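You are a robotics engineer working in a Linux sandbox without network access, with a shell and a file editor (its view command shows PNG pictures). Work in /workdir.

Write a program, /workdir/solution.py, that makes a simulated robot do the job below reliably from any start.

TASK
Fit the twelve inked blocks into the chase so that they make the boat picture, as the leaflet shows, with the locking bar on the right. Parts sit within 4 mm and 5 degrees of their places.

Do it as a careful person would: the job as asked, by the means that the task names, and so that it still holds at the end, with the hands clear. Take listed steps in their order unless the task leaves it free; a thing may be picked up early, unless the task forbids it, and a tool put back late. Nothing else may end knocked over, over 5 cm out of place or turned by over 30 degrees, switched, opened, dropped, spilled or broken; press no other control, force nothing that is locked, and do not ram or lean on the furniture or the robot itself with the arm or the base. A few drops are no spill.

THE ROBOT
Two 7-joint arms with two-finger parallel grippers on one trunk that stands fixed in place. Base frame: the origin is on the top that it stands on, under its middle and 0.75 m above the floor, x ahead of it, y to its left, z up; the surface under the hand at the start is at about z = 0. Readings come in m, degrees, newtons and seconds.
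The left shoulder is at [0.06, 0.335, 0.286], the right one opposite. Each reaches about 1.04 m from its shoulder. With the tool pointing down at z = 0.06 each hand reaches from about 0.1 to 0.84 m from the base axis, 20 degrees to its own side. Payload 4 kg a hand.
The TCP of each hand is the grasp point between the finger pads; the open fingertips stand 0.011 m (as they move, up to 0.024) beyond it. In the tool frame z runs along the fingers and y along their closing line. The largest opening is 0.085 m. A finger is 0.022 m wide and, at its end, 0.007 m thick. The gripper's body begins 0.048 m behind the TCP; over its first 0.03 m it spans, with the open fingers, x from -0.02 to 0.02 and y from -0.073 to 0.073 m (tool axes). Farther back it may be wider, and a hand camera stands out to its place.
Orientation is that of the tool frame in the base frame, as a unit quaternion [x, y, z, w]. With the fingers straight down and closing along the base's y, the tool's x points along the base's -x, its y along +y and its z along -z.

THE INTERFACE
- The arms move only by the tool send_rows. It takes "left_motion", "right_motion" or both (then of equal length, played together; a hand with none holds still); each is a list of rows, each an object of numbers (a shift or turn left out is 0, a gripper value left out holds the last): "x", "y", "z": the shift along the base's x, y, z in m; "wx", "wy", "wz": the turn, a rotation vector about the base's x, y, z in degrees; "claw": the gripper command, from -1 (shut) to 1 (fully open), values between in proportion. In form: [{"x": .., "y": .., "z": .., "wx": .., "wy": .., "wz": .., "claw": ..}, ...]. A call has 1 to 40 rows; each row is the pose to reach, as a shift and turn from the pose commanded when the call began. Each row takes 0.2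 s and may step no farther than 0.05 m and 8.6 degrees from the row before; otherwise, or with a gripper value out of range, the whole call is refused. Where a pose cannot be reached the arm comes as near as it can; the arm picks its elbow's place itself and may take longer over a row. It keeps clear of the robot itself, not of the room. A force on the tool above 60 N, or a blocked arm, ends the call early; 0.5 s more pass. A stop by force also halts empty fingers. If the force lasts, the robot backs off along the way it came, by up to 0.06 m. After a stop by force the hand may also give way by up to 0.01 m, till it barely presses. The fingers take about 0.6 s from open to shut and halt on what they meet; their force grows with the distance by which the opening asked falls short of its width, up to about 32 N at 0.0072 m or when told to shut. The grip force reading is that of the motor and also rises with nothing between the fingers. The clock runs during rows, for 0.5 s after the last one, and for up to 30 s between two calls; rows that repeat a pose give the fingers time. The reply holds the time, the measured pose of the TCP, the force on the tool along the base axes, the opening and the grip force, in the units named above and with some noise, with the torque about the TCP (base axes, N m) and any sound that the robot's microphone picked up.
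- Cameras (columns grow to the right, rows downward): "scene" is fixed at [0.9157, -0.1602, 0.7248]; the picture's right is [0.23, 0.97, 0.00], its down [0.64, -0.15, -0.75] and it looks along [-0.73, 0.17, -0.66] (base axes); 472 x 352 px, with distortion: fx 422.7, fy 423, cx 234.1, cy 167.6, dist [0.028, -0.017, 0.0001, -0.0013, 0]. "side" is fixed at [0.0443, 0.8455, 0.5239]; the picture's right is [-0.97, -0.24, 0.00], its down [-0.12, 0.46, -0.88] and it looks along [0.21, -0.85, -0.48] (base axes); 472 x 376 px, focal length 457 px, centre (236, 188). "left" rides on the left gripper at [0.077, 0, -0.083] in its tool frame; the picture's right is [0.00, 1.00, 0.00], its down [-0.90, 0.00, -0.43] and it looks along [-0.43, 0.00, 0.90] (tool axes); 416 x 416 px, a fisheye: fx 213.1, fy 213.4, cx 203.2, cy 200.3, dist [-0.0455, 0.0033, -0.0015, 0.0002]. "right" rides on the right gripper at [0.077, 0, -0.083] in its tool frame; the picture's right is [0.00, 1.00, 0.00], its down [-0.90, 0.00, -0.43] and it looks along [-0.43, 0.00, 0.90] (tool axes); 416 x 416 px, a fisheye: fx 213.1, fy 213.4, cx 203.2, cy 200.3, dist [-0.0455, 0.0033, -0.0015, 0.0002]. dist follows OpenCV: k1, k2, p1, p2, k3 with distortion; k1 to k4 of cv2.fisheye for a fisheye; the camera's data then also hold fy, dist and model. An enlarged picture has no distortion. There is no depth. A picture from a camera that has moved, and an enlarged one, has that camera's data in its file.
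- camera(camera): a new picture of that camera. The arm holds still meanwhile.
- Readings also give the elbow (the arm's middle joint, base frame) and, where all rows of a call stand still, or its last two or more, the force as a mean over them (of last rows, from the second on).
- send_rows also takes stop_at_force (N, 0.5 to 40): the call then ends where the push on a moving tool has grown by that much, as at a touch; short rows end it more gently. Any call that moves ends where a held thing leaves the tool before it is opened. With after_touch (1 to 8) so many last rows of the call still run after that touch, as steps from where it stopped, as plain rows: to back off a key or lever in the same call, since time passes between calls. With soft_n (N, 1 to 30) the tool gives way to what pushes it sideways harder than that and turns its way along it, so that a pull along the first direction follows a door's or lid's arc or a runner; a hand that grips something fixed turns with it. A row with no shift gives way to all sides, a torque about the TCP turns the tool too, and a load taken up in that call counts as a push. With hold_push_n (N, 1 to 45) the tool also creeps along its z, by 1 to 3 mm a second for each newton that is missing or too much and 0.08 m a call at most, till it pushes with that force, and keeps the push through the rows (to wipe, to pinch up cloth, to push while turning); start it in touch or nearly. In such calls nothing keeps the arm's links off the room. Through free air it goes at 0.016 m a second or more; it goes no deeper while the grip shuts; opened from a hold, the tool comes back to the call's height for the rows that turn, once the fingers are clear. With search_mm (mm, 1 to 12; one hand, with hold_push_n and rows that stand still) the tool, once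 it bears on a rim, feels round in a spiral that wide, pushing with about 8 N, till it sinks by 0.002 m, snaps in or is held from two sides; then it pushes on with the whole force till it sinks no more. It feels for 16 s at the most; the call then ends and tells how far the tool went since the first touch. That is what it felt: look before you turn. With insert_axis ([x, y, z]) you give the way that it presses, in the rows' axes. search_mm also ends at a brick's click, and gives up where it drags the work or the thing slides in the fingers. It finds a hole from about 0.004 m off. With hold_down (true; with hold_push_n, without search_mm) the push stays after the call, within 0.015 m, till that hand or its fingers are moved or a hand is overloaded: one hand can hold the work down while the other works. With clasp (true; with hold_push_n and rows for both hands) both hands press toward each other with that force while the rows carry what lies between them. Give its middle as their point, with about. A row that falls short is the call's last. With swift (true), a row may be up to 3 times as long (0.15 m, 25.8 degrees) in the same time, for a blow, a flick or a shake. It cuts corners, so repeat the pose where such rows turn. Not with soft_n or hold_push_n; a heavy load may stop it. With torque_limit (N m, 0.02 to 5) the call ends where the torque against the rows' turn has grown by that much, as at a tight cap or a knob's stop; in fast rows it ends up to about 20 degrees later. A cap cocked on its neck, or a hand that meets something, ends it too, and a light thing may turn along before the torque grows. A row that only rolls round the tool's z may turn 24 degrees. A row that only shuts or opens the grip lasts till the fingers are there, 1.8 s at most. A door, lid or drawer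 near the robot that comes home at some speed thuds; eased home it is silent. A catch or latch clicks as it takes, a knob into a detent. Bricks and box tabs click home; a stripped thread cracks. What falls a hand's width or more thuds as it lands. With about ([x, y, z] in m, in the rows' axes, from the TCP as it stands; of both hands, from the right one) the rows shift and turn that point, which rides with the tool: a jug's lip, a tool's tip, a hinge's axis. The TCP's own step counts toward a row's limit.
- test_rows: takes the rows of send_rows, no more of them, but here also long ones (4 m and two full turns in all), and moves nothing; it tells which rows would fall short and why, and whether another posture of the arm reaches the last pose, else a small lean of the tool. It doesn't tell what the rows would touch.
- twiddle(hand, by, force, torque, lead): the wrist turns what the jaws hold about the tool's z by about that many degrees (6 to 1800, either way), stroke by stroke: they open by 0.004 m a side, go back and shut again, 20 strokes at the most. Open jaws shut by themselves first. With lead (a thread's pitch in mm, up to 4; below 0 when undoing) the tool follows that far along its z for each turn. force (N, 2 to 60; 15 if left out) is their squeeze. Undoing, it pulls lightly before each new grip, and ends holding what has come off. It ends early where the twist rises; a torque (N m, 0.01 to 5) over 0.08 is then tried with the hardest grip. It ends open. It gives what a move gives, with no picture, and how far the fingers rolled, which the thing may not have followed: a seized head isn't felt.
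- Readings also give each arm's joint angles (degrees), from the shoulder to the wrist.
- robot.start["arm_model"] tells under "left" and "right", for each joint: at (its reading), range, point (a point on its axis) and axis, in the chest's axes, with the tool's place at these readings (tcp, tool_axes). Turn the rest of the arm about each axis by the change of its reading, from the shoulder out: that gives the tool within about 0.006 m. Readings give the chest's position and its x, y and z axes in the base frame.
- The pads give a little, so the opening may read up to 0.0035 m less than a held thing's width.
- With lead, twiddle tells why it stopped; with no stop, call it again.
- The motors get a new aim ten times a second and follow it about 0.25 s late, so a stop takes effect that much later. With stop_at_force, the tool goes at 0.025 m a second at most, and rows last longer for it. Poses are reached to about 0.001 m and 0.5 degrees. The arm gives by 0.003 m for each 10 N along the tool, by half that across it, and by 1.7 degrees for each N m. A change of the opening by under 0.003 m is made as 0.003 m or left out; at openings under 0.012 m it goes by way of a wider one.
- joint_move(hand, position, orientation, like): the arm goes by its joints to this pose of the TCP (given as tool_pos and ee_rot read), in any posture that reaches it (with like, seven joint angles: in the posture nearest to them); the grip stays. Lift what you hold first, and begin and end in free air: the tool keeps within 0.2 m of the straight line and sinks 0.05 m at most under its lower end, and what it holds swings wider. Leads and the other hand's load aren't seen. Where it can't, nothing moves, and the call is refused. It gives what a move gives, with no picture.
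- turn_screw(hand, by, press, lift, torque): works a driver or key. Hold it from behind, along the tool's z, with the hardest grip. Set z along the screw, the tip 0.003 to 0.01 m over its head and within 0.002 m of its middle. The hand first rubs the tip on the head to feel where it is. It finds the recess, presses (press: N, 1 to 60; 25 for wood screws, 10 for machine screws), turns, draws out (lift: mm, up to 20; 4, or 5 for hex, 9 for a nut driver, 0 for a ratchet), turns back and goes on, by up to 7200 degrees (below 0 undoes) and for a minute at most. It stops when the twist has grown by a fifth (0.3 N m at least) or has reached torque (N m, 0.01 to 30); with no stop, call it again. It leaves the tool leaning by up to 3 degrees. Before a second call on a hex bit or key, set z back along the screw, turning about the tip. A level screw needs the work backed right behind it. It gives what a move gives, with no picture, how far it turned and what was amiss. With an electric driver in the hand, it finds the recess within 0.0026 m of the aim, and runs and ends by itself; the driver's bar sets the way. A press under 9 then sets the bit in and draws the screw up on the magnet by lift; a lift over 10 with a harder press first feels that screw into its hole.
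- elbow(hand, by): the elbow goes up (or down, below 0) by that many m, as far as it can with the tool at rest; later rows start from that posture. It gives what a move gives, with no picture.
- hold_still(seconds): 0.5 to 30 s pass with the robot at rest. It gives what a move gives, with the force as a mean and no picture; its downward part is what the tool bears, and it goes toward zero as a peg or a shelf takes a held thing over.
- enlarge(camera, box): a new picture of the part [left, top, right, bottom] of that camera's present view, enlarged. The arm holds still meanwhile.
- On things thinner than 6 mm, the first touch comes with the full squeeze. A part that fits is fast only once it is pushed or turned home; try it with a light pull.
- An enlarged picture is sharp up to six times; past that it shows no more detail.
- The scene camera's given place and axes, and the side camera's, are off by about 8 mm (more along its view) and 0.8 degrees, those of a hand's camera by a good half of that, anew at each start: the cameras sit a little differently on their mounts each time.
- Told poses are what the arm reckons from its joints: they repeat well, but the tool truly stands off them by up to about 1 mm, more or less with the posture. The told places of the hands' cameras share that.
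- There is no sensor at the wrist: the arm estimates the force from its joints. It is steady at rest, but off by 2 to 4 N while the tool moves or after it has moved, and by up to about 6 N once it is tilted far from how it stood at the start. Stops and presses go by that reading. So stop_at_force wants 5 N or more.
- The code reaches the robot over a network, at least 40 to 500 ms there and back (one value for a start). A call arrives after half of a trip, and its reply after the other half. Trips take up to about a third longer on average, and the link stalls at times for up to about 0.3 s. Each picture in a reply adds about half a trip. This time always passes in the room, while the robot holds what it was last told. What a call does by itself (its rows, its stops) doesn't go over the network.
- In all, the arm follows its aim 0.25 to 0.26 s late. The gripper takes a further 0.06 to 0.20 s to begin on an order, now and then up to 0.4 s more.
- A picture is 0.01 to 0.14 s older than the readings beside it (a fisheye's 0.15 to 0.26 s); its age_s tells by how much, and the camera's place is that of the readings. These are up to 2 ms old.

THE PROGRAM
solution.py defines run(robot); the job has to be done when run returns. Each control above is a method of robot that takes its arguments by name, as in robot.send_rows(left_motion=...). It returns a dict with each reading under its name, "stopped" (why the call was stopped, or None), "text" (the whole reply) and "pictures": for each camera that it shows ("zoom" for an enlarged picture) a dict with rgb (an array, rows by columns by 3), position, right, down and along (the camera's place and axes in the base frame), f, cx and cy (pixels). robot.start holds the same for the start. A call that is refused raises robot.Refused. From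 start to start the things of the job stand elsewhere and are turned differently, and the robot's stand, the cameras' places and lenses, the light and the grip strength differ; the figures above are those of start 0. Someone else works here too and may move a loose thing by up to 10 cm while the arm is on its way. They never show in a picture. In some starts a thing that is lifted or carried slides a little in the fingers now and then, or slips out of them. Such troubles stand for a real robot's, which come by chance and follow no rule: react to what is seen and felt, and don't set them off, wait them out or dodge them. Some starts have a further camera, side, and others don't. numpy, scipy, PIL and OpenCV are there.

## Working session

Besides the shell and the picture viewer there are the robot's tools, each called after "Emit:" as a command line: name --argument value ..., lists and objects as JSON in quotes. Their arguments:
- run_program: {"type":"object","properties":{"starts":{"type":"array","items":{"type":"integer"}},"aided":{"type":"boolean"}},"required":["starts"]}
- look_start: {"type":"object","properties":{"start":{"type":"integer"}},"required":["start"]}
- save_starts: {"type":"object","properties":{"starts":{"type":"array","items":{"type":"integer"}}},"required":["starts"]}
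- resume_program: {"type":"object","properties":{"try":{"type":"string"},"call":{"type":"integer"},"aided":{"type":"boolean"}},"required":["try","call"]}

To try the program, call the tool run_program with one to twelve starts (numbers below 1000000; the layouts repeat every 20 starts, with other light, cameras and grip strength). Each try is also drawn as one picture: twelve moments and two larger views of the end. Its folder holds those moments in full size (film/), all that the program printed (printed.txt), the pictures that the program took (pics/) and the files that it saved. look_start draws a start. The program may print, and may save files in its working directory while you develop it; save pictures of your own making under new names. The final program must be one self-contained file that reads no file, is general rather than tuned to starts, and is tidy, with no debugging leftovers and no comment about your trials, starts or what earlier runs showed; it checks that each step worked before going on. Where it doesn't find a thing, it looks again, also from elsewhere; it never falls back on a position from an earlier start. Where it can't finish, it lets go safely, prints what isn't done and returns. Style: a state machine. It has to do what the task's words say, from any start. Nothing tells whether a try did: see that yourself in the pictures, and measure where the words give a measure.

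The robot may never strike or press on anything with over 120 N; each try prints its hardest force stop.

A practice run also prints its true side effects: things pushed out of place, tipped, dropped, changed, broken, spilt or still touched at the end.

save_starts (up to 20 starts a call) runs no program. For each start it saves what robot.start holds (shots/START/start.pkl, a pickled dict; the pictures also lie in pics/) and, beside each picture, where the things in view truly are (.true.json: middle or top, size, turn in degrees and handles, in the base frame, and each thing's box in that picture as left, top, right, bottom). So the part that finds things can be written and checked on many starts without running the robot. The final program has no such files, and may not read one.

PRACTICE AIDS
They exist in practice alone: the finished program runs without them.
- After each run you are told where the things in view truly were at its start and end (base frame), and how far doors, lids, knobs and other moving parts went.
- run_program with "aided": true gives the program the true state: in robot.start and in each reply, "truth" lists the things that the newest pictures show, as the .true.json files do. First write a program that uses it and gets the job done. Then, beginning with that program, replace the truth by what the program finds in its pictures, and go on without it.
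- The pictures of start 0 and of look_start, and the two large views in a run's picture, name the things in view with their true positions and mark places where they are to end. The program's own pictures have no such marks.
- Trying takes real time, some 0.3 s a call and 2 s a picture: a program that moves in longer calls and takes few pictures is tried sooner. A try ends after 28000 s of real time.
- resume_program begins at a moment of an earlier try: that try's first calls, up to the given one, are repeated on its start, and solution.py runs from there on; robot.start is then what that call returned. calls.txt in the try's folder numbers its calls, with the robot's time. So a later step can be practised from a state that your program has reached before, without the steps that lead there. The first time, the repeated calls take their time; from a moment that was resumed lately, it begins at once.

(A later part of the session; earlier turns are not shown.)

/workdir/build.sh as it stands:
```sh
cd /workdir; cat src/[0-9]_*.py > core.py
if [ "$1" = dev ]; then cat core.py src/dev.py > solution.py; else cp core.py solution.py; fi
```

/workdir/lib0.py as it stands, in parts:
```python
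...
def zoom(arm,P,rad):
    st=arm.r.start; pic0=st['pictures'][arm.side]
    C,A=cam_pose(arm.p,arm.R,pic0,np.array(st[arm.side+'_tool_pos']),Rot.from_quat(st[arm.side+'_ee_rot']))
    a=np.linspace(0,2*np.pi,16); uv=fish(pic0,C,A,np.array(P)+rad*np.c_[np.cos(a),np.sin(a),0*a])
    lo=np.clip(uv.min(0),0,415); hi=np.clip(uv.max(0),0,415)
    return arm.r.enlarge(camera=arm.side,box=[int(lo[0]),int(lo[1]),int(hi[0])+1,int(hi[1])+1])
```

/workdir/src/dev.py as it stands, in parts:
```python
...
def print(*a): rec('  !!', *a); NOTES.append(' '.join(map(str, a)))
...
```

Emit:
run_program --starts '[40,41,42,43,44,45,46,47,48,49]'

```text
start 40: the program ran to its end; ended at 643 s after 373 calls; force stops 0; side effects: none; picture: runs/012_start40/film.png
truly, at the start (base frame, m): hull block middle [0.402, 0.31, 0.023], turned 170.0 degrees; sea block middle [0.318, -0.294, 0.023], turned 42.0 degrees; wake block middle [0.304, 0.413, 0.023], turned 88.0 degrees; dawn sky block middle [0.414, -0.329, 0.023], turned -167.0 degrees; headland block middle [0.153, -0.174, 0.019], turned -35.0 degrees; jib block middle [0.298, 0.225, 0.023], turned -70.0 degrees; locking bar middle [0.386, 0.081, 0.022], turned -176.0 degrees; sail block middle [0.214, 0.204, 0.023], turned -105.0 degrees; hill block middle [0.406, -0.132, 0.023], turned -80.0 degrees; cloud block middle [0.217, 0.33, 0.023], turned -10.0 degrees; topsail block middle [0.321, -0.178, 0.023], turned 168.0 degrees; sun block middle [0.405, 0.203, 0.023], turned -49.0 degrees; gull block middle [0.187, -0.344, 0.023], turned 11.0 degrees; woodcut leaflet middle [0.58, 0.077, 0.133], turned -93.0 degrees; woodcut board middle [0.305, 0.02, 0.006], turned -90.0 degrees; printing chase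 middle [0.275, 0.02, 0.019], turned -90.0 degrees
truly, at the end (base frame, m): hull block middle [0.227, 0.031, 0.027], turned -90.0 degrees; sea block middle [0.227, 0.092, 0.027], turned -90.0 degrees; wake block middle [0.227, -0.03, 0.027], turned -90.0 degrees; dawn sky block middle [0.319, 0.062, 0.027], turned -90.0 degrees; headland block middle [0.273, 0.087, 0.027], turned -90.0 degrees; jib block middle [0.273, 0.053, 0.027], turned -90.0 degrees; locking bar middle [0.274, -0.07, 0.026], turned -90.0 degrees; sail block middle [0.273, 0.005, 0.027], turned -90.0 degrees; hill block middle [0.273, -0.029, 0.027], turned -90.0 degrees; cloud block middle [0.32, 0.098, 0.027], turned -90.0 degrees; topsail block middle [0.32, 0.029, 0.027], turned -90.0 degrees; sun block middle [0.32, -0.039, 0.027], turned -90.0 degrees; gull block middle [0.32, -0.001, 0.027], turned -90.0 degrees; napkin middle [0.562, 0.427, 0.018], its own corners [[0.598, 0.461, 0.001], [0.642, 0.378, 0.001], [0.567, 0.5, 0.001], [0.527, 0.52, 0.001]], 22% lying open
sea: stopped in row 19 (right hand): the held thing left the tool
hull: stopped in row 5 (left hand): the held thing left the tool
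All parts are in the chase.

start 41: the program ran to its end; ended at 627 s after 356 calls; force stops 0; side effects: none; picture: runs/012_start41/film.png
truly, at the start (base frame, m): hull block middle [0.359, 0.355, 0.023], turned 55.0 degrees; sea block middle [0.303, -0.348, 0.023], turned 82.0 degrees; wake block middle [0.322, 0.476, 0.02], turned -163.0 degrees; dawn sky block middle [0.383, -0.364, 0.023], turned -172.0 degrees; headland block middle [0.208, -0.179, 0.023], turned 66.0 degrees; jib block middle [0.298, 0.225, 0.023], turned -70.0 degrees; locking bar middle [0.405, 0.02, 0.022], turned 0.0 degrees; sail block middle [0.214, 0.204, 0.023], turned -105.0 degrees; hill block middle [0.403, -0.149, 0.023], turned 164.0 degrees; cloud block middle [0.217, 0.33, 0.023], turned -10.0 degrees; topsail block middle [0.299, -0.17, 0.023], turned -170.0 degrees; sun block middle [0.376, 0.229, 0.023], turned -88.0 degrees; gull block middle [0.195, -0.318, 0.023], turned 101.0 degrees; woodcut leaflet middle [0.575, 0.0, 0.133], turned -92.0 degrees; woodcut board middle [0.305, 0.02, 0.006], turned -90.0 degrees; printing chase middle [0.275, 0.02, 0.019], turned -90.0 degrees
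truly, at the end (base frame, m): hull block middle [0.227, 0.031, 0.027], turned -90.0 degrees; sea block middle [0.227, 0.092, 0.027], turned -90.0 degrees; wake block middle [0.227, -0.03, 0.027], turned -90.0 degrees; dawn sky block middle [0.32, 0.062, 0.027], turned -90.0 degrees; headland block middle [0.273, 0.087, 0.027], turned -90.0 degrees; jib block middle [0.273, 0.053, 0.027], turned -90.0 degrees; locking bar middle [0.275, -0.069, 0.026], turned 90.0 degrees; sail block middle [0.273, 0.004, 0.027], turned -90.0 degrees; hill block middle [0.273, -0.03, 0.027], turned -90.0 degrees; cloud block middle [0.32, 0.098, 0.027], turned -90.0 degrees; topsail block middle [0.32, 0.028, 0.027], turned -90.0 degrees; sun block middle [0.32, -0.04, 0.027], turned -90.0 degrees; gull block middle [0.32, -0.002, 0.027], turned -90.0 degrees; napkin middle [0.562, 0.427, 0.018], its own corners [[0.598, 0.461, 0.001], [0.642, 0.378, 0.001], [0.567, 0.5, 0.001], [0.527, 0.52, 0.001]], 22% lying open
All parts are in the chase.

start 42: the program ran to its end; ended at 1148 s after 389 calls; force stops 0; side effects: none; picture: runs/012_start42/film.png
truly, at the start (base frame, m): hull block middle [0.34, 0.299, 0.023], turned -82.0 degrees; sea block middle [0.304, -0.349, 0.023], turned 103.0 degrees; wake block middle [0.249, 0.325, 0.023], turned 80.0 degrees; dawn sky block middle [0.363, -0.428, 0.023], turned -147.0 degrees; headland block middle [0.112, -0.207, 0.021], turned 17.0 degrees; jib block middle [0.27, 0.183, 0.023], turned -162.0 degrees; locking bar middle [0.349, -0.064, 0.022], turned 180.0 degrees; sail block middle [0.164, 0.154, 0.023], turned -105.0 degrees; hill block middle [0.35, -0.227, 0.023], turned -108.0 degrees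; cloud block middle [0.167, 0.28, 0.023], turned -10.0 degrees; topsail block middle [0.249, -0.22, 0.023], turned -170.0 degrees; sun block middle [0.37, 0.085, 0.023], turned 176.0 degrees; gull block middle [0.159, -0.432, 0.023], turned 132.0 degrees; woodcut leaflet middle [0.525, 0.065, 0.133], turned -87.0 degrees; woodcut board middle [0.255, -0.03, 0.006], turned -90.0 degrees; printing chase middle [0.225, -0.03, 0.019], turned -90.0 degrees
truly, at the end (base frame, m): hull block middle [0.34, 0.299, 0.023], turned -82.0 degrees; sea block middle [0.326, -0.414, 0.033], turned 93.0 degrees; wake block middle [0.249, 0.325, 0.023], turned 80.0 degrees; dawn sky block middle [0.363, -0.428, 0.023], turned -147.0 degrees; headland block middle [0.111, -0.207, 0.021], turned 17.0 degrees; jib block middle [0.27, 0.183, 0.023], turned -162.0 degrees; locking bar middle [0.349, -0.064, 0.022], turned 180.0 degrees; sail block middle [0.164, 0.154, 0.023], turned -105.0 degrees; hill block middle [0.35, -0.227, 0.023], turned -108.0 degrees; cloud block middle [0.167, 0.28, 0.023], turned -10.0 degrees; topsail block middle [0.249, -0.22, 0.023], turned -170.0 degrees; sun block middle [0.37, 0.085, 0.023], turned 176.0 degrees; gull block middle [0.159, -0.432, 0.023], turned 132.0 degrees; napkin middle [0.512, 0.377, 0.018], its own corners [[0.548, 0.411, 0.001], [0.592, 0.328, 0.001], [0.517, 0.45, 0.001], [0.477, 0.47, 0.001]], 22% lying open
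sea: not where it was
Not done: sea, hull, wake, headland, jib, sail, hill, cloud, dawn sky, topsail, gull, sun, locking bar

start 43: the program ran to its end; ended at 710 s after 378 calls; force stops 0; side effects: none; picture: runs/012_start43/film.png
truly, at the start (base frame, m): hull block middle [0.39, 0.449, 0.023], turned -82.0 degrees; sea block middle [0.305, -0.253, 0.023], turned 48.0 degrees; wake block middle [0.307, 0.513, 0.023], turned 47.0 degrees; dawn sky block middle [0.388, -0.25, 0.023], turned -85.0 degrees; headland block middle [0.119, -0.076, 0.011], turned -161.0 degrees; jib block middle [0.298, 0.325, 0.023], turned -70.0 degrees; locking bar middle [0.426, 0.063, 0.022], turned 8.0 degrees; sail block middle [0.214, 0.304, 0.023], turned -105.0 degrees; hill block middle [0.388, -0.069, 0.023], turned -75.0 degrees; cloud block middle [0.217, 0.43, 0.023], turned -10.0 degrees; topsail block middle [0.299, -0.07, 0.023], turned -170.0 degrees; sun block middle [0.407, 0.271, 0.023], turned 20.0 degrees; gull block middle [0.207, -0.227, 0.023], turned 8.0 degrees; woodcut leaflet middle [0.594, 0.141, 0.133], turned -91.0 degrees; woodcut board middle [0.305, 0.12, 0.006], turned -90.0 degrees; napkin middle [0.562, 0.527, 0.018], its own corners [[0.598, 0.561, 0.001], [0.642, 0.478, 0.001], [0.567, 0.6, 0.001], [0.527, 0.62, 0.001]], 22% lying open
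truly, at the end (base frame, m): hull block middle [0.227, 0.131, 0.027], turned -90.0 degrees; sea block middle [0.227, 0.192, 0.027], turned -90.0 degrees; wake block middle [0.227, 0.07, 0.027], turned -90.0 degrees; dawn sky block middle [0.32, 0.162, 0.027], turned -89.0 degrees; headland block middle [0.273, 0.187, 0.027], turned -90.0 degrees; jib block middle [0.273, 0.153, 0.027], turned -90.0 degrees; locking bar middle [0.275, 0.031, 0.026], turned -90.0 degrees; sail block middle [0.273, 0.105, 0.027], turned -90.0 degrees; hill block middle [0.273, 0.071, 0.027], turned -90.0 degrees; cloud block middle [0.32, 0.198, 0.027], turned -89.0 degrees; topsail block middle [0.32, 0.13, 0.027], turned -89.0 degrees; sun block middle [0.321, 0.062, 0.027], turned -89.0 degrees; gull block middle [0.321, 0.1, 0.027], turned -89.0 degrees; napkin middle [0.562, 0.527, 0.018], its own corners [[0.598, 0.561, 0.001], [0.642, 0.478, 0.001], [0.567, 0.6, 0.001], [0.527, 0.62, 0.001]], 22% lying open
topsail: not where it was
gull: not yet in its place
All parts are in the chase.

start 44: the program ran to its end; ended at 1074 s after 498 calls; force stops 0; side effects: none; picture: runs/012_start44/film.png
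truly, at the start (base frame, m): hull block middle [0.404, 0.462, 0.023], turned -126.0 degrees; sea block middle [0.302, -0.234, 0.023], turned -65.0 degrees; wake block middle [0.288, 0.529, 0.023], turned -11.0 degrees; dawn sky block middle [0.408, -0.191, 0.023], turned 59.0 degrees; headland block middle [0.212, -0.08, 0.023], turned -100.0 degrees; jib block middle [0.293, 0.311, 0.023], turned 9.0 degrees; locking bar middle [0.432, 0.06, 0.022], turned 15.0 degrees; sail block middle [0.214, 0.304, 0.023], turned -105.0 degrees; hill block middle [0.418, -0.076, 0.023], turned 62.0 degrees; cloud block middle [0.217, 0.43, 0.023], turned -10.0 degrees; topsail block middle [0.299, -0.07, 0.023], turned -170.0 degrees; sun block middle [0.369, 0.287, 0.023], turned 10.0 degrees; gull block middle [0.148, -0.269, 0.017], turned 179.0 degrees; printing chase middle [0.275, 0.12, 0.019], turned -90.0 degrees; woodcut board middle [0.305, 0.12, 0.006], turned -90.0 degrees; woodcut leaflet middle [0.583, 0.19, 0.133], turned -90.0 degrees
truly, at the end (base frame, m): hull block middle [0.227, 0.131, 0.027], turned -90.0 degrees; sea block middle [0.227, 0.192, 0.027], turned -90.0 degrees; wake block middle [0.227, 0.07, 0.027], turned -90.0 degrees; dawn sky block middle [0.32, 0.162, 0.027], turned -89.0 degrees; headland block middle [0.273, 0.187, 0.027], turned -90.0 degrees; jib block middle [0.273, 0.153, 0.027], turned -90.0 degrees; locking bar middle [0.274, 0.032, 0.026], turned -90.0 degrees; sail block middle [0.273, 0.105, 0.027], turned -90.0 degrees; hill block middle [0.273, 0.071, 0.027], turned -90.0 degrees; cloud block middle [0.32, 0.198, 0.027], turned -89.0 degrees; topsail block middle [0.32, 0.129, 0.027], turned -90.0 degrees; sun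 block middle [0.32, 0.061, 0.027], turned -90.0 degrees; gull block middle [0.319, 0.099, 0.027], turned -90.0 degrees; napkin middle [0.562, 0.527, 0.018], its own corners [[0.598, 0.561, 0.001], [0.642, 0.478, 0.001], [0.567, 0.6, 0.001], [0.527, 0.62, 0.001]], 22% lying open
hull: stopped in row 6 (left hand): the held thing left the tool
hull: it slipped out of the fingers
hull: stopped in row 5 (left hand): the held thing left the tool
hull: stopped in row 8 (right hand): the held thing left the tool
jib: stopped in row 6 (left hand): the held thing left the tool
jib: stopped in row 6 (left hand): the held thing left the tool
jib: stopped in row 19 (left hand): the held thing left the tool
All parts are in the chase.

start 45: the program ran to its end; ended at 669 s after 348 calls; force stops 0; side effects: none; picture: runs/012_start45/film.png
truly, at the start (base frame, m): hull block middle [0.39, 0.299, 0.023], turned -82.0 degrees; sea block middle [0.352, -0.401, 0.023], turned 118.0 degrees; wake block middle [0.305, 0.354, 0.023], turned -7.0 degrees; dawn sky block middle [0.449, -0.396, 0.02], turned 89.0 degrees; headland block middle [0.178, -0.215, 0.023], turned 14.0 degrees; jib block middle [0.298, 0.175, 0.023], turned -70.0 degrees; locking bar middle [0.405, -0.03, 0.022], turned 0.0 degrees; sail block middle [0.214, 0.154, 0.023], turned -105.0 degrees; hill block middle [0.403, -0.205, 0.023], turned -142.0 degrees; cloud block middle [0.217, 0.28, 0.023], turned -10.0 degrees; topsail block middle [0.299, -0.22, 0.023], turned -170.0 degrees; sun block middle [0.409, 0.176, 0.023], turned -85.0 degrees; gull block middle [0.18, -0.314, 0.023], turned -141.0 degrees; woodcut leaflet middle [0.578, -0.06, 0.133], turned -95.0 degrees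; woodcut board middle [0.305, -0.03, 0.006], turned -90.0 degrees; printing chase middle [0.275, -0.03, 0.019], turned -90.0 degrees
truly, at the end (base frame, m): hull block middle [0.227, -0.019, 0.027], turned -90.0 degrees; sea block middle [0.227, 0.042, 0.027], turned -90.0 degrees; wake block middle [0.227, -0.08, 0.027], turned -90.0 degrees; dawn sky block middle [0.319, 0.012, 0.027], turned -90.0 degrees; headland block middle [0.273, 0.037, 0.027], turned -90.0 degrees; jib block middle [0.273, 0.003, 0.027], turned -90.0 degrees; locking bar middle [0.274, -0.12, 0.026], turned -90.0 degrees; sail block middle [0.273, -0.045, 0.027], turned -90.0 degrees; hill block middle [0.273, -0.079, 0.027], turned -90.0 degrees; cloud block middle [0.319, 0.048, 0.027], turned -90.0 degrees; topsail block middle [0.319, -0.021, 0.027], turned -90.0 degrees; sun block middle [0.32, -0.089, 0.027], turned -90.0 degrees; gull block middle [0.319, -0.051, 0.027], turned -90.0 degrees; napkin middle [0.562, 0.377, 0.018], its own corners [[0.598, 0.411, 0.001], [0.642, 0.328, 0.001], [0.567, 0.45, 0.001], [0.527, 0.47, 0.001]], 22% lying open
All parts are in the chase.

start 46: the program ran to its end; ended at 856 s after 444 calls; force stops 0; side effects: none; picture: runs/012_start46/film.png
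truly, at the start (base frame, m): hull block middle [0.332, 0.441, 0.023], turned -33.0 degrees; sea block middle [0.308, -0.194, 0.023], turned 37.0 degrees; wake block middle [0.28, 0.553, 0.023], turned -136.0 degrees; dawn sky block middle [0.418, -0.265, 0.023], turned -56.0 degrees; headland block middle [0.144, -0.096, 0.017], turned 76.0 degrees; jib block middle [0.313, 0.341, 0.023], turned -14.0 degrees; locking bar middle [0.405, 0.12, 0.022], turned 0.0 degrees; sail block middle [0.214, 0.304, 0.023], turned -105.0 degrees; hill block middle [0.388, -0.069, 0.023], turned -75.0 degrees; cloud block middle [0.217, 0.43, 0.023], turned -10.0 degrees; topsail block middle [0.299, -0.07, 0.023], turned -170.0 degrees; sun block middle [0.386, 0.312, 0.023], turned -115.0 degrees; gull block middle [0.136, -0.212, 0.017], turned 35.0 degrees; woodcut leaflet middle [0.575, 0.059, 0.133], turned -91.0 degrees; napkin middle [0.562, 0.527, 0.018], its own corners [[0.598, 0.561, 0.001], [0.642, 0.478, 0.001], [0.567, 0.6, 0.001], [0.527, 0.62, 0.001]], 22% lying open; printing chase middle [0.275, 0.12, 0.019], turned -90.0 degrees
truly, at the end (base frame, m): hull block middle [0.227, 0.131, 0.027], turned -90.0 degrees; sea block middle [0.227, 0.192, 0.027], turned -90.0 degrees; wake block middle [0.227, 0.07, 0.027], turned -90.0 degrees; dawn sky block middle [0.32, 0.161, 0.027], turned -90.0 degrees; headland block middle [0.273, 0.187, 0.027], turned -90.0 degrees; jib block middle [0.273, 0.153, 0.027], turned -90.0 degrees; locking bar middle [0.274, 0.031, 0.026], turned 90.0 degrees; sail block middle [0.273, 0.105, 0.027], turned -90.0 degrees; hill block middle [0.273, 0.071, 0.027], turned -90.0 degrees; cloud block middle [0.32, 0.197, 0.027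], turned -90.0 degrees; topsail block middle [0.319, 0.128, 0.027], turned -90.0 degrees; sun block middle [0.32, 0.061, 0.027], turned -90.0 degrees; gull block middle [0.32, 0.099, 0.027], turned -90.0 degrees; napkin middle [0.562, 0.527, 0.018], its own corners [[0.598, 0.561, 0.001], [0.642, 0.478, 0.001], [0.567, 0.6, 0.001], [0.527, 0.62, 0.001]], 22% lying open
headland: stopped in row 12 (right hand): the held thing left the tool
headland: stopped in row 5 (right hand): the held thing left the tool
All parts are in the chase.

start 47: the program ran to its end; ended at 825 s after 402 calls; force stops 0; side effects: none; picture: runs/012_start47/film.png
truly, at the start (base frame, m): hull block middle [0.375, 0.367, 0.023], turned -101.0 degrees; sea block middle [0.306, -0.281, 0.023], turned -113.0 degrees; wake block middle [0.299, 0.375, 0.023], turned 80.0 degrees; dawn sky block middle [0.424, -0.348, 0.023], turned 27.0 degrees; headland block middle [0.165, -0.209, 0.022], turned -19.0 degrees; jib block middle [0.298, 0.225, 0.023], turned -70.0 degrees; locking bar middle [0.4, 0.069, 0.022], turned 19.0 degrees; sail block middle [0.213, 0.204, 0.023], turned -105.0 degrees; hill block middle [0.388, -0.169, 0.023], turned -75.0 degrees; cloud block middle [0.217, 0.33, 0.023], turned -10.0 degrees; topsail block middle [0.308, -0.145, 0.023], turned 79.0 degrees; sun block middle [0.41, 0.228, 0.023], turned 18.0 degrees; gull block middle [0.187, -0.321, 0.023], turned 127.0 degrees; woodcut leaflet middle [0.58, -0.057, 0.133], turned -85.0 degrees; printing chase middle [0.275, 0.02, 0.019], turned -90.0 degrees; woodcut board middle [0.305, 0.02, 0.006], turned -90.0 degrees
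truly, at the end (base frame, m): hull block middle [0.227, 0.031, 0.027], turned -90.0 degrees; sea block middle [0.227, 0.092, 0.027], turned -90.0 degrees; wake block middle [0.227, -0.03, 0.027], turned -90.0 degrees; dawn sky block middle [0.32, 0.061, 0.027], turned -90.0 degrees; headland block middle [0.273, 0.087, 0.027], turned -90.0 degrees; jib block middle [0.273, 0.053, 0.027], turned -90.0 degrees; locking bar middle [0.274, -0.068, 0.026], turned -90.0 degrees; sail block middle [0.273, 0.005, 0.027], turned -90.0 degrees; hill block middle [0.273, -0.029, 0.027], turned -90.0 degrees; cloud block middle [0.32, 0.098, 0.027], turned -90.0 degrees; topsail block middle [0.319, 0.029, 0.027], turned -90.0 degrees; sun block middle [0.32, -0.039, 0.027], turned -90.0 degrees; gull block middle [0.32, -0.001, 0.027], turned -90.0 degrees; napkin middle [0.562, 0.427, 0.018], its own corners [[0.598, 0.461, 0.001], [0.642, 0.378, 0.001], [0.567, 0.5, 0.001], [0.527, 0.52, 0.001]], 22% lying open
All parts are in the chase.

start 48: the program ran to its end; ended at 620 s after 355 calls; force stops 0; side effects: none; picture: runs/012_start48/film.png
truly, at the start (base frame, m): hull block middle [0.39, 0.299, 0.023], turned -82.0 degrees; sea block middle [0.307, -0.354, 0.023], turned 140.0 degrees; wake block middle [0.302, 0.361, 0.023], turned -106.0 degrees; dawn sky block middle [0.397, -0.342, 0.023], turned 111.0 degrees; headland block middle [0.183, -0.204, 0.023], turned 153.0 degrees; jib block middle [0.35, 0.157, 0.023], turned 46.0 degrees; locking bar middle [0.405, -0.03, 0.022], turned 0.0 degrees; sail block middle [0.214, 0.154, 0.023], turned -105.0 degrees; hill block middle [0.411, -0.215, 0.023], turned -25.0 degrees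; cloud block middle [0.217, 0.28, 0.023], turned -10.0 degrees; topsail block middle [0.299, -0.22, 0.023], turned -170.0 degrees; sun block middle [0.403, 0.075, 0.023], turned 94.0 degrees; gull block middle [0.175, -0.348, 0.023], turned 112.0 degrees; woodcut leaflet middle [0.583, -0.051, 0.133], turned -89.0 degrees; woodcut board middle [0.305, -0.03, 0.006], turned -90.0 degrees; printing chase middle [0.275, -0.03, 0.019], turned -90.0 degrees
truly, at the end (base frame, m): hull block middle [0.227, -0.019, 0.027], turned -90.0 degrees; sea block middle [0.227, 0.042, 0.027], turned -90.0 degrees; wake block middle [0.227, -0.08, 0.027], turned -90.0 degrees; dawn sky block middle [0.32, 0.012, 0.027], turned -90.0 degrees; headland block middle [0.273, 0.037, 0.027], turned -90.0 degrees; jib block middle [0.273, 0.003, 0.027], turned -90.0 degrees; locking bar middle [0.275, -0.118, 0.026], turned -90.0 degrees; sail block middle [0.273, -0.045, 0.027], turned -90.0 degrees; hill block middle [0.273, -0.079, 0.027], turned -90.0 degrees; cloud block middle [0.32, 0.048, 0.027], turned -90.0 degrees; topsail block middle [0.319, -0.021, 0.027], turned -90.0 degrees; sun block middle [0.32, -0.089, 0.027], turned -90.0 degrees; gull block middle [0.319, -0.051, 0.027], turned -90.0 degrees; napkin middle [0.562, 0.377, 0.018], its own corners [[0.598, 0.411, 0.001], [0.642, 0.328, 0.001], [0.567, 0.45, 0.001], [0.527, 0.47, 0.001]], 22% lying open
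jib: stopped in row 8 (left hand): the held thing left the tool
All parts are in the chase.

start 49: the program ran to its end; ended at 930 s after 453 calls; force stops 0; side effects: none; picture: runs/012_start49/film.png
truly, at the start (base frame, m): hull block middle [0.399, 0.309, 0.023], turned -54.0 degrees; sea block middle [0.3, -0.309, 0.023], turned -71.0 degrees; wake block middle [0.288, 0.351, 0.023], turned -108.0 degrees; dawn sky block middle [0.429, -0.386, 0.023], turned -2.0 degrees; headland block middle [0.179, -0.197, 0.023], turned 171.0 degrees; jib block middle [0.306, 0.242, 0.023], turned -86.0 degrees; locking bar middle [0.405, 0.02, 0.022], turned 0.0 degrees; sail block middle [0.213, 0.204, 0.023], turned -105.0 degrees; hill block middle [0.403, -0.185, 0.023], turned -147.0 degrees; cloud block middle [0.217, 0.33, 0.023], turned -10.0 degrees; topsail block middle [0.299, -0.17, 0.023], turned -170.0 degrees; sun block middle [0.434, 0.143, 0.023], turned 93.0 degrees; gull block middle [0.185, -0.328, 0.023], turned -160.0 degrees; woodcut leaflet middle [0.592, -0.002, 0.133], turned -91.0 degrees; napkin middle [0.562, 0.427, 0.018], its own corners [[0.598, 0.461, 0.001], [0.642, 0.378, 0.001], [0.567, 0.5, 0.001], [0.527, 0.52, 0.001]], 22% lying open; woodcut board middle [0.305, 0.02, 0.006], turned -90.0 degrees
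truly, at the end (base frame, m): hull block middle [0.227, 0.031, 0.027], turned -90.0 degrees; sea block middle [0.227, 0.092, 0.027], turned -90.0 degrees; wake block middle [0.227, -0.03, 0.027], turned -90.0 degrees; dawn sky block middle [0.321, 0.062, 0.027], turned -90.0 degrees; headland block middle [0.273, 0.087, 0.027], turned -90.0 degrees; jib block middle [0.273, 0.053, 0.027], turned -90.0 degrees; locking bar middle [0.274, -0.068, 0.026], turned -90.0 degrees; sail block middle [0.273, 0.005, 0.027], turned -90.0 degrees; hill block middle [0.273, -0.029, 0.027], turned -90.0 degrees; cloud block middle [0.32, 0.098, 0.027], turned -90.0 degrees; topsail block middle [0.319, 0.03, 0.027], turned -90.0 degrees; sun block middle [0.319, -0.039, 0.027], turned -90.0 degrees; gull block middle [0.319, -0.001, 0.027], turned -90.0 degrees; napkin middle [0.562, 0.427, 0.018], its own corners [[0.598, 0.461, 0.001], [0.642, 0.378, 0.001], [0.567, 0.5, 0.001], [0.527, 0.52, 0.001]], 22% lying open
topsail: stopped in row 15 (right hand): the held thing left the tool
locking bar: stopped in row 10 (left hand): the held thing left the tool
All parts are in the chase.
```

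View /workdir/runs/012_start42/film.png

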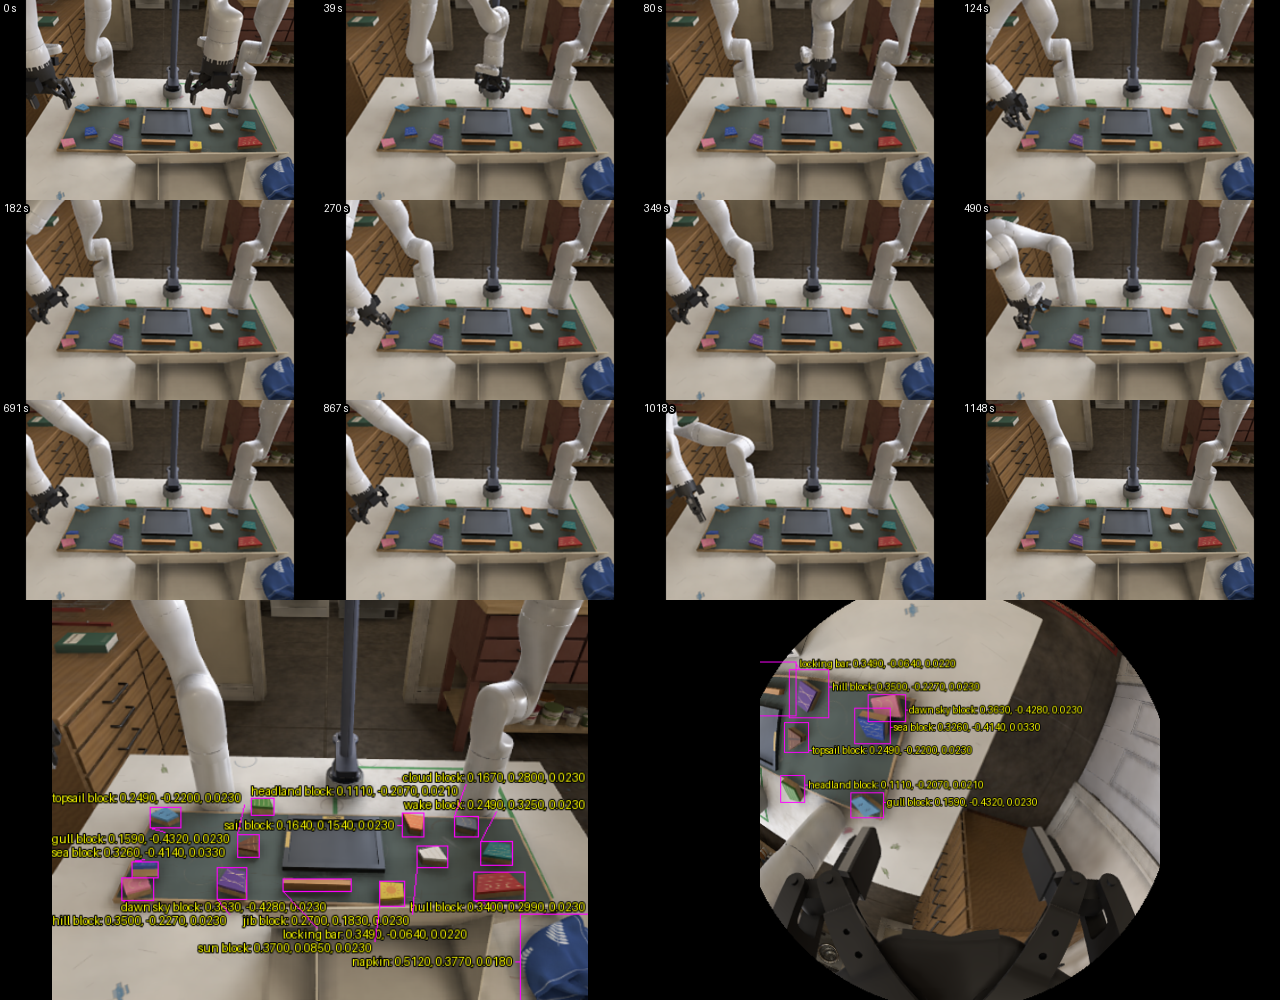

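```bash
cd /workdir/runs/012_start42 && ls . film | head -40; ls pics | wc -l; ls pics | tail; sed -n 60,130p calls.txt | cut -c1-160
```

```text
.:
calls.txt
film
film.png
pics
printed.txt
solution.py

film:
00_0s.png
01_39s.png
02_80s.png
03_124s.png
04_182s.png
05_270s.png
06_349s.png
07_490s.png
08_691s.png
09_867s.png
10_1018s.png
11_1148s.png
280
431_zoom.json
431_zoom.png
434_zoom.json
434_zoom.png
436_zoom.json
436_zoom.png
438_zoom.json
438_zoom.png
440_zoom.json
440_zoom.png
60 144.8 s send_rows
61 145.0 s enlarge
62 149.5 s send_rows
63 149.7 s enlarge
64 154.5 s test_rows
65 159.7 s send_rows
66 164.4 s send_rows
67 166.5 s send_rows
68 166.8 s enlarge
69 172.1 s send_rows
70 173.6 s send_rows
71 173.8 s enlarge
72 182.0 s send_rows
73 182.2 s enlarge
74 186.7 s send_rows
75 187.0 s enlarge
76 191.4 s send_rows
77 191.7 s enlarge
78 196.2 s test_rows
79 201.2 s send_rows
80 205.9 s send_rows
81 208.0 s send_rows
82 208.2 s enlarge
83 213.5 s send_rows
84 215.1 s send_rows
85 215.3 s enlarge
86 224.0 s send_rows
87 224.2 s enlarge
88 228.7 s send_rows
89 228.9 s enlarge
90 233.3 s send_rows
91 233.6 s enlarge
92 237.9 s test_rows
93 243.1 s send_rows
94 247.8 s send_rows
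95 249.9 s send_rows
96 250.2 s enlarge
97 255.4 s send_rows
98 257.0 s send_rows
99 257.4 s enlarge
100 265.4 s send_rows
101 265.7 s enlarge
102 270.1 s send_rows
103 270.4 s enlarge
104 274.8 s send_rows
105 275.0 s enlarge
106 279.4 s test_rows
107 284.6 s send_rows
108 289.3 s send_rows
109 291.4 s send_rows
110 291.7 s enlarge
111 297.0 s send_rows
112 298.5 s send_rows
113 298.7 s enlarge
114 306.6 s send_rows
115 306.9 s enlarge
116 311.3 s send_rows
117 311.5 s enlarge
118 316.0 s send_rows
119 316.2 s enlarge
120 321.2 s test_rows
121 326.3 s send_rows
122 331.1 s send_rows
123 333.2 s send_rows
124 333.4 s enlarge
125 338.7 s send_rows
126 340.2 s send_rows
127 340.5 s enlarge
128 348.7 s send_rows
129 349.0 s enlarge
130 353.6 s send_rows
```

```bash
cd /workdir && ls runs/012_start42/pics | grep png | sed -n 18,32p | tr '\n' ' '; sed -n 45,60p runs/012_start42/calls.txt; python - <<'E'
import cv2,glob,numpy as np
fs=sorted(glob.glob('runs/012_start42/pics/*.png'))
fs=[f for f in fs if 'zoom' in f][15:27]
print(fs)
ims=[cv2.resize(cv2.imread(f),(360,360)) for f in fs]
cv2.imwrite('v/m.png',np.vstack([np.hstack(ims[i:i+4]) for i in (0,4,8)]))
E
sh build.sh dev
```

```text
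051_zoom.png 054_zoom.png 060_zoom.png 073_zoom.png 076_zoom.png 079_zoom.png 081_zoom.png 084_zoom.png 090_zoom.png 094_zoom.png 097_zoom.png 099_zoom.png 101_zoom.png 108_zoom.png 111_zoom.png 45 112.2 s send_rows
46 113.5 s send_rows
47 115.5 s send_rows
48 117.5 s send_rows
49 119.4 s send_rows
50 121.1 s send_rows
51 122.5 s send_rows
52 124.2 s send_rows
53 125.1 s test_rows
54 127.6 s send_rows
55 127.8 s enlarge
56 132.8 s send_rows
57 133.0 s enlarge
58 140.1 s send_rows
59 140.3 s enlarge
60 144.8 s send_rows
['runs/012_start42/pics/060_zoom.png', 'runs/012_start42/pics/073_zoom.png', 'runs/012_start42/pics/076_zoom.png', 'runs/012_start42/pics/079_zoom.png', 'runs/012_start42/pics/081_zoom.png', 'runs/012_start42/pics/084_zoom.png', 'runs/012_start42/pics/090_zoom.png', 'runs/012_start42/pics/094_zoom.png', 'runs/012_start42/pics/097_zoom.png', 'runs/012_start42/pics/099_zoom.png', 'runs/012_start42/pics/101_zoom.png', 'runs/012_start42/pics/108_zoom.png']
```

View /workdir/v/m.png

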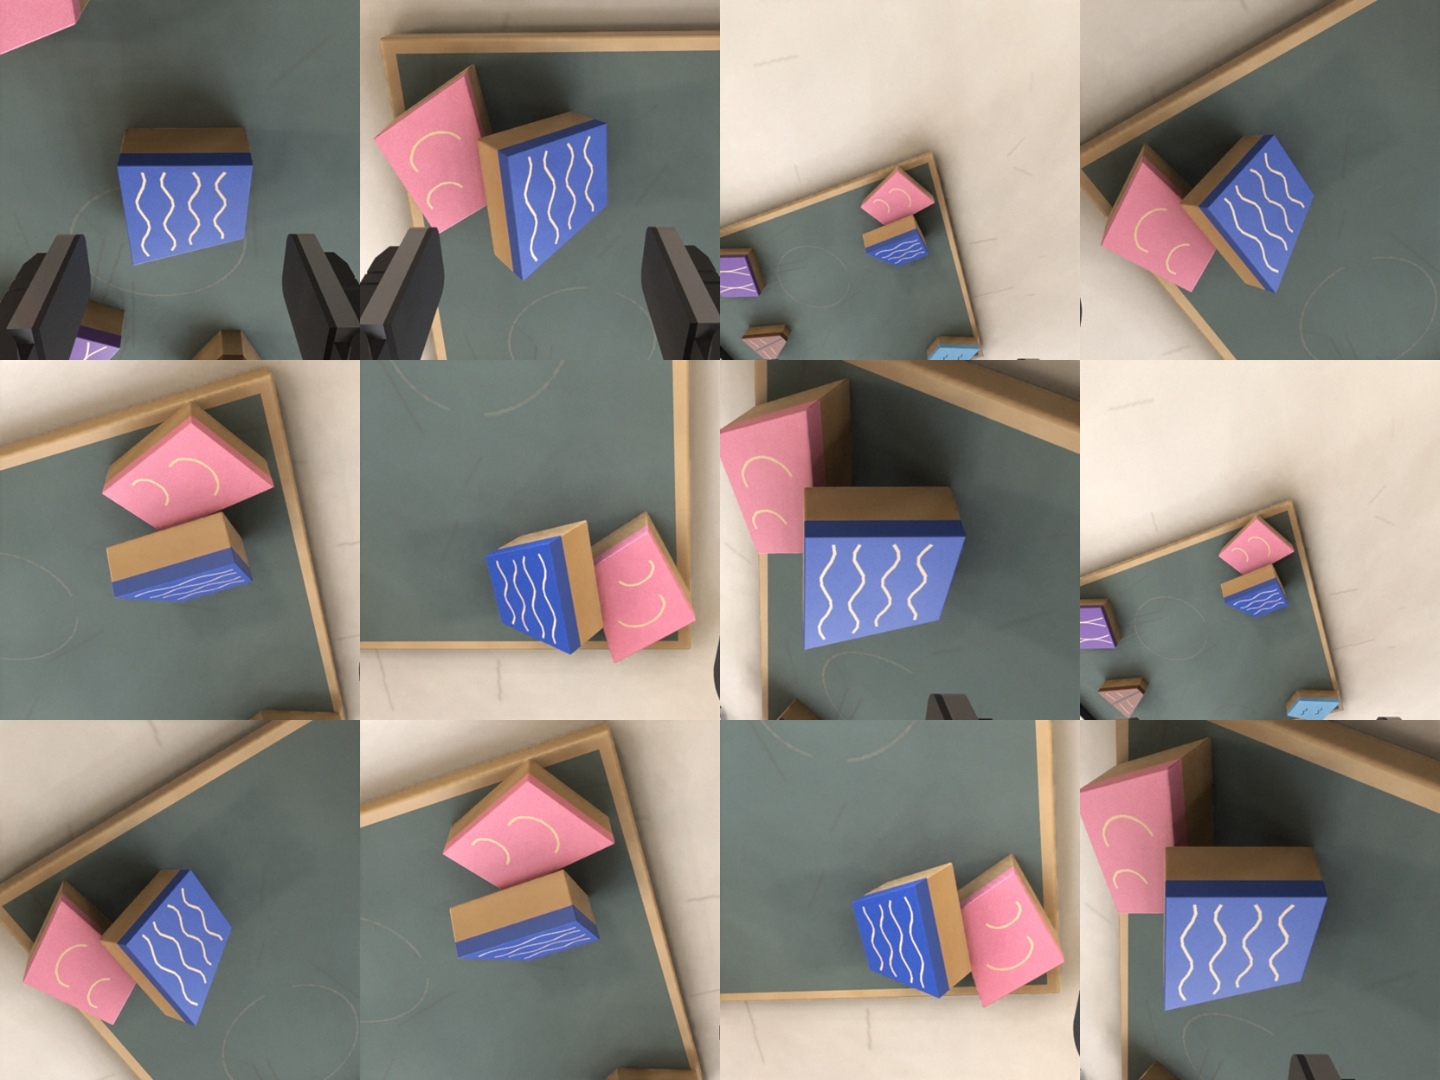

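```bash
cd /workdir && sh build.sh dev && cat >> solution.py <<'E'
TRIES = 4
E
python - <<'E'
import cv2,glob,numpy as np
fs=sorted(glob.glob('/workdir/runs/012_start42/pics/*zoom.png'))
ims=[cv2.resize(cv2.imread(f),(700,700)) for f in fs[6:8]]
cv2.imwrite('/workdir/v/m.png',np.hstack(ims))
E
```

```text
(no output)
```

Emit:
run_program --starts '[42]' --aided true

```text
start 42: the program ran to its end; ended at 251 s after 98 calls; force stops 0; side effects: none; picture: runs/013_start42/film.png
truly, at the start (base frame, m): hull block middle [0.34, 0.299, 0.023], turned -82.0 degrees; sea block middle [0.304, -0.349, 0.023], turned 103.0 degrees; wake block middle [0.249, 0.325, 0.023], turned 80.0 degrees; dawn sky block middle [0.363, -0.428, 0.023], turned -147.0 degrees; headland block middle [0.112, -0.207, 0.021], turned 17.0 degrees; jib block middle [0.27, 0.183, 0.023], turned -162.0 degrees; locking bar middle [0.349, -0.064, 0.022], turned 180.0 degrees; sail block middle [0.164, 0.154, 0.023], turned -105.0 degrees; hill block middle [0.35, -0.227, 0.023], turned -108.0 degrees; cloud block middle [0.167, 0.28, 0.023], turned -10.0 degrees; topsail block middle [0.249, -0.22, 0.023], turned -170.0 degrees; sun block middle [0.37, 0.085, 0.023], turned 176.0 degrees; gull block middle [0.159, -0.432, 0.023], turned 132.0 degrees; woodcut leaflet middle [0.525, 0.065, 0.133], turned -87.0 degrees; woodcut board middle [0.255, -0.03, 0.006], turned -90.0 degrees; printing chase middle [0.225, -0.03, 0.019], turned -90.0 degrees
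truly, at the end (base frame, m): hull block middle [0.34, 0.299, 0.023], turned -82.0 degrees; sea block middle [0.325, -0.414, 0.033], turned 96.0 degrees; wake block middle [0.249, 0.325, 0.023], turned 80.0 degrees; dawn sky block middle [0.363, -0.428, 0.023], turned -147.0 degrees; headland block middle [0.111, -0.207, 0.021], turned 17.0 degrees; jib block middle [0.27, 0.183, 0.023], turned -162.0 degrees; locking bar middle [0.349, -0.064, 0.022], turned 180.0 degrees; sail block middle [0.164, 0.154, 0.023], turned -105.0 degrees; hill block middle [0.35, -0.227, 0.023], turned -108.0 degrees; cloud block middle [0.167, 0.28, 0.023], turned -10.0 degrees; topsail block middle [0.249, -0.22, 0.023], turned -170.0 degrees; sun block middle [0.37, 0.085, 0.023], turned 176.0 degrees; gull block middle [0.159, -0.432, 0.023], turned 132.0 degrees; napkin middle [0.512, 0.377, 0.018], its own corners [[0.548, 0.411, 0.001], [0.592, 0.328, 0.001], [0.517, 0.45, 0.001], [0.477, 0.47, 0.001]], 22% lying open
1 notes; ['Not done: sea, hull, wake, headland, jib, sail, hill, cloud, dawn sky, topsail, gull, sun, locking bar'] real 283
```

View /workdir/v/m.png

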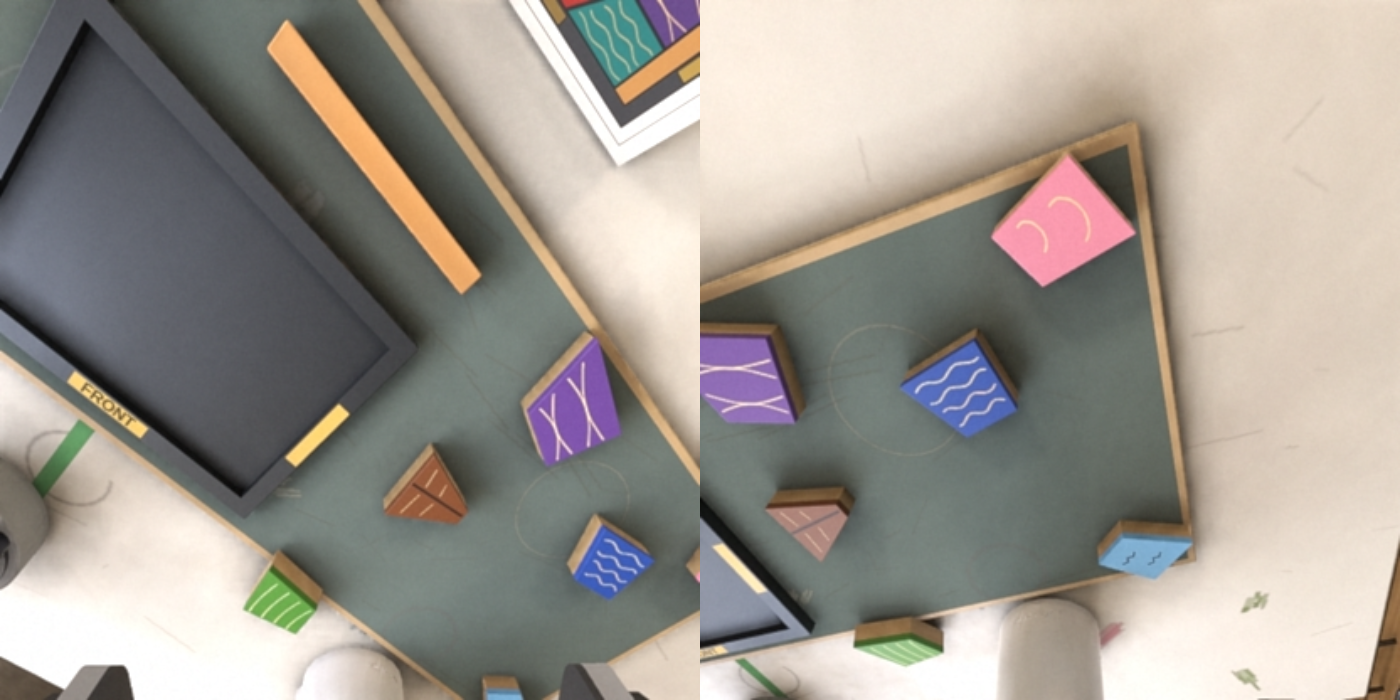

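```bash
cd /workdir && grep -v ' lag ' runs/013_start42/dev.txt | sed -e 's/  */ /g' | cut -c1-260; sed -n 20,60p lv.py
```

```text
 14 #1 r find_chase [None] -> CALIBRATE q[60, 11, 20]
 STOP stopped in row 6 (right hand): the force on the tool changed by as muc
 39 #6 r calibrate [None] -> SURVEY mount [ 1.4 2.3 6.1 -0. 0.5 0.2] chase [224.4 -30.3 25.9 -0. -0. -90.2] cast [0. 0.2 0. ] q[80, 16, 18]
 61 #8 l survey [None] -> CALIBRATE sea:1.00 head:0.97 sail:0.76 hill:0.88 clou:0.72 tops:0.99 lock:0.98 gull:0.96 q[-22, 8, 19]
 STOP stopped in row 7 (left hand): the force on the tool changed by as much
 88 #13 l calibrate [None] -> SURVEY mount [-0.3 -0.8 -3.1 -0.2 -0.2 0.6] chase [224.9 -29.2 26. -0. -0. -90.2] cast [-0.1 0.5 0. ] q[63, 21, -6]
 100 #15 l survey [None] -> CHOOSE sea:1.00 head:0.97 sail:0.95 hill:0.88 clou:0.91 tops:0.99 lock:0.98 gull:0.96 hull:0.99 jib:0.97 sun:0.95 wake:0.97 q[6, 12, 4]
 108 #15 r plan [sea] -> APPROACH rest 0 grasp [ 305.5 -358.1 44.2 14.6 3.3 -257.5] goal [ 327.2 -425.3 44.3 15. -0.1 -270.2] tw -71 goal tw -71 roll 0 w 43.7 open 58 q[0, 10, 46]
 113 #16 r approach [sea] -> GRASP merit 0.98 tilt 0 at [ 305.8 -351.6 33.9] err [-0.3 0.7 -0.1 -0.4 0. ] q[12, 30, 48]
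 121 #16 r grasp [sea] -> SET_DOWN q[14, 29, 49]
 STOP stopped in row 5 (right hand): the force on the tool changed by as muc
 127 #16 r set_down [sea] -> CHOOSE q[5, 30, 55]
 127 #16 r plan [sea] -> APPROACH rest None grasp [ 327.1 -419.2 73.1 0.2 -0.1 -270.2] goal [177.6 44.6 55. 0. 0. -90.2] tw -72 goal tw 17 roll 0 w 43.7 open 58 q[5, 30, 55]
 !! sea: not where it was
 130 #17 r approach [sea] -> LOCATE merit 0.98 tilt 0 at [ 328.5 -419.2 56.1] err [ 2.1 -1.4 12.1 -6.2 -35.8] q[26, 28, 61]
 BODY #21 at [ 337.4 -409.5 25.9] share 0.81 tilt 36 err [-0. -0. 0.7 -0.1 -0.4]
 157 #21 r locate [sea] -> PLAN merit 0.88 tilt 36 at [ 320. -418.2 43.5] err [-0. -0. 0.7 -0.1 -0.4] q[5, 20, 18]
 TEST right hand would fall short: row 12, 13, 14 (row 12: joint 4 at its end (1 is at the shoulder); short by 0.02 m and 4.0 degrees; another posture of th
 TEST right hand would fall short: row 6, 7, 8 (row 6: joint 4, 7 at its end (1 is at the shoulder); short by 0.01 m and 1.0 degrees; another posture of the
 157 #21 r plan [sea] -> APPROACH rest 0 grasp [ 312.9 -430.2 52.9 30.1 -30.1 -255.6] goal [ 327.2 -341.8 46.4 25.6 -0.1 -270.2] tw -54 goal tw -88 roll 0 w 43.7 open 58 q[5, 20, 18]
 175 #22 r approach [sea] -> CHOOSE merit 0.88 tilt 36 at [ 320.2 -417.5 41.6] err [ 0.1 0.7 -1.1 -0. -0.4] q[-41, 35, 40]
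 BODY #26 at [ 315.9 -417.6 25.9] share 0.86 tilt 36 err [-0.1 -0. 0.8 -0. -0. ]
 201 #26 r locate [sea] -> PLAN merit 0.88 tilt 36 at [ 319.9 -418.2 43.5] err [-0.1 -0. 0.8 -0. -0. ] q[-8, 18, 4]
 TEST right hand would fall short: row 12, 13, 14 (row 12: joint 4 at its end (1 is at the shoulder); short by 0.018 m and 4.0 degrees; another posture of t
 201 #26 r plan [sea] -> APPROACH rest 0 grasp [ 312.7 -430.2 52.9 30.1 -30.4 -255.5] goal [ 327.2 -341.7 46.5 25.4 -0.1 -270.2] tw -54 goal tw -88 roll 0 w 43.7 open 58 q[-8, 18, 4]
 218 #27 r approach [sea] -> CHOOSE merit 0.88 tilt 36 at [ 320.2 -417.6 41.6] err [ 0.1 0.7 -1.1 -0.1 -0.2] q[-51, 32, 26]
 BODY #31 at [ 316. -417.2 25.9] share 0.84 tilt 35 err [-0.2 -0.1 0.6 -0. -0.5]
 243 #31 r locate [sea] -> PLAN merit 0.88 tilt 35 at [ 319.9 -418.2 43.4] err [-0.2 -0.1 0.6 -0. -0.5] q[-22, 19, -13]
 243 #31 r plan [sea] -> FINISH q[-22, 19, -13]
 !! Not done: sea, hull, wake, headland, jib, sail, hill, cloud, dawn sky, topsail, gull, sun, locking bar
 251 #31 r finish [sea] -> DONE q[-35, 8, 4]
def label(img,t): cv2.putText(img,str(t),(3,14),cv2.FONT_HERSHEY_SIMPLEX,.45,(255,255,0),1,cv2.LINE_AA); return img
def montage(ims,cols,name='v/m.png'):
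    h=max(i.shape[0] for i in ims); w=max(i.shape[1] for i in ims)
    M=np.zeros((h*((len(ims)+cols-1)//cols),w*cols,3),np.uint8)
    for k,i in enumerate(ims): M[k//cols*h:k//cols*h+i.shape[0],k%cols*w:k%cols*w+i.shape[1]]=i
    cv2.imwrite(name,M[...,::-1])
def terr(e,p,pose):
    t=e['truth'].get(tname(p))
    if t is None: return np.zeros(5)
    mid=apply(pose,np.r_[(p.corners.min(0)+p.corners.max(0))/2,-p.height/2])
    dy=(np.degrees(np.arctan2(pose[1,0],pose[0,0]))-t['yaw']+180)%360-180
    if p is BAR: dy=(dy+90)%180-90
    return np.r_[mid-np.array(t['centre'])*1e3,dy,tilt_of(pose)-t['tilt']]
if __name__=='__main__':
    ims=[]
    for a in sys.argv[1:]:
        run,ns=a.split(':')
        for n in ns.split(','):
            e=log(run)[int(n)-1]; ims.append(label(big(view(e)),f"{run} #{n} {e['state']} {e['part']}"))
    montage(ims,3 if len(ims)!=4 else 2)
```

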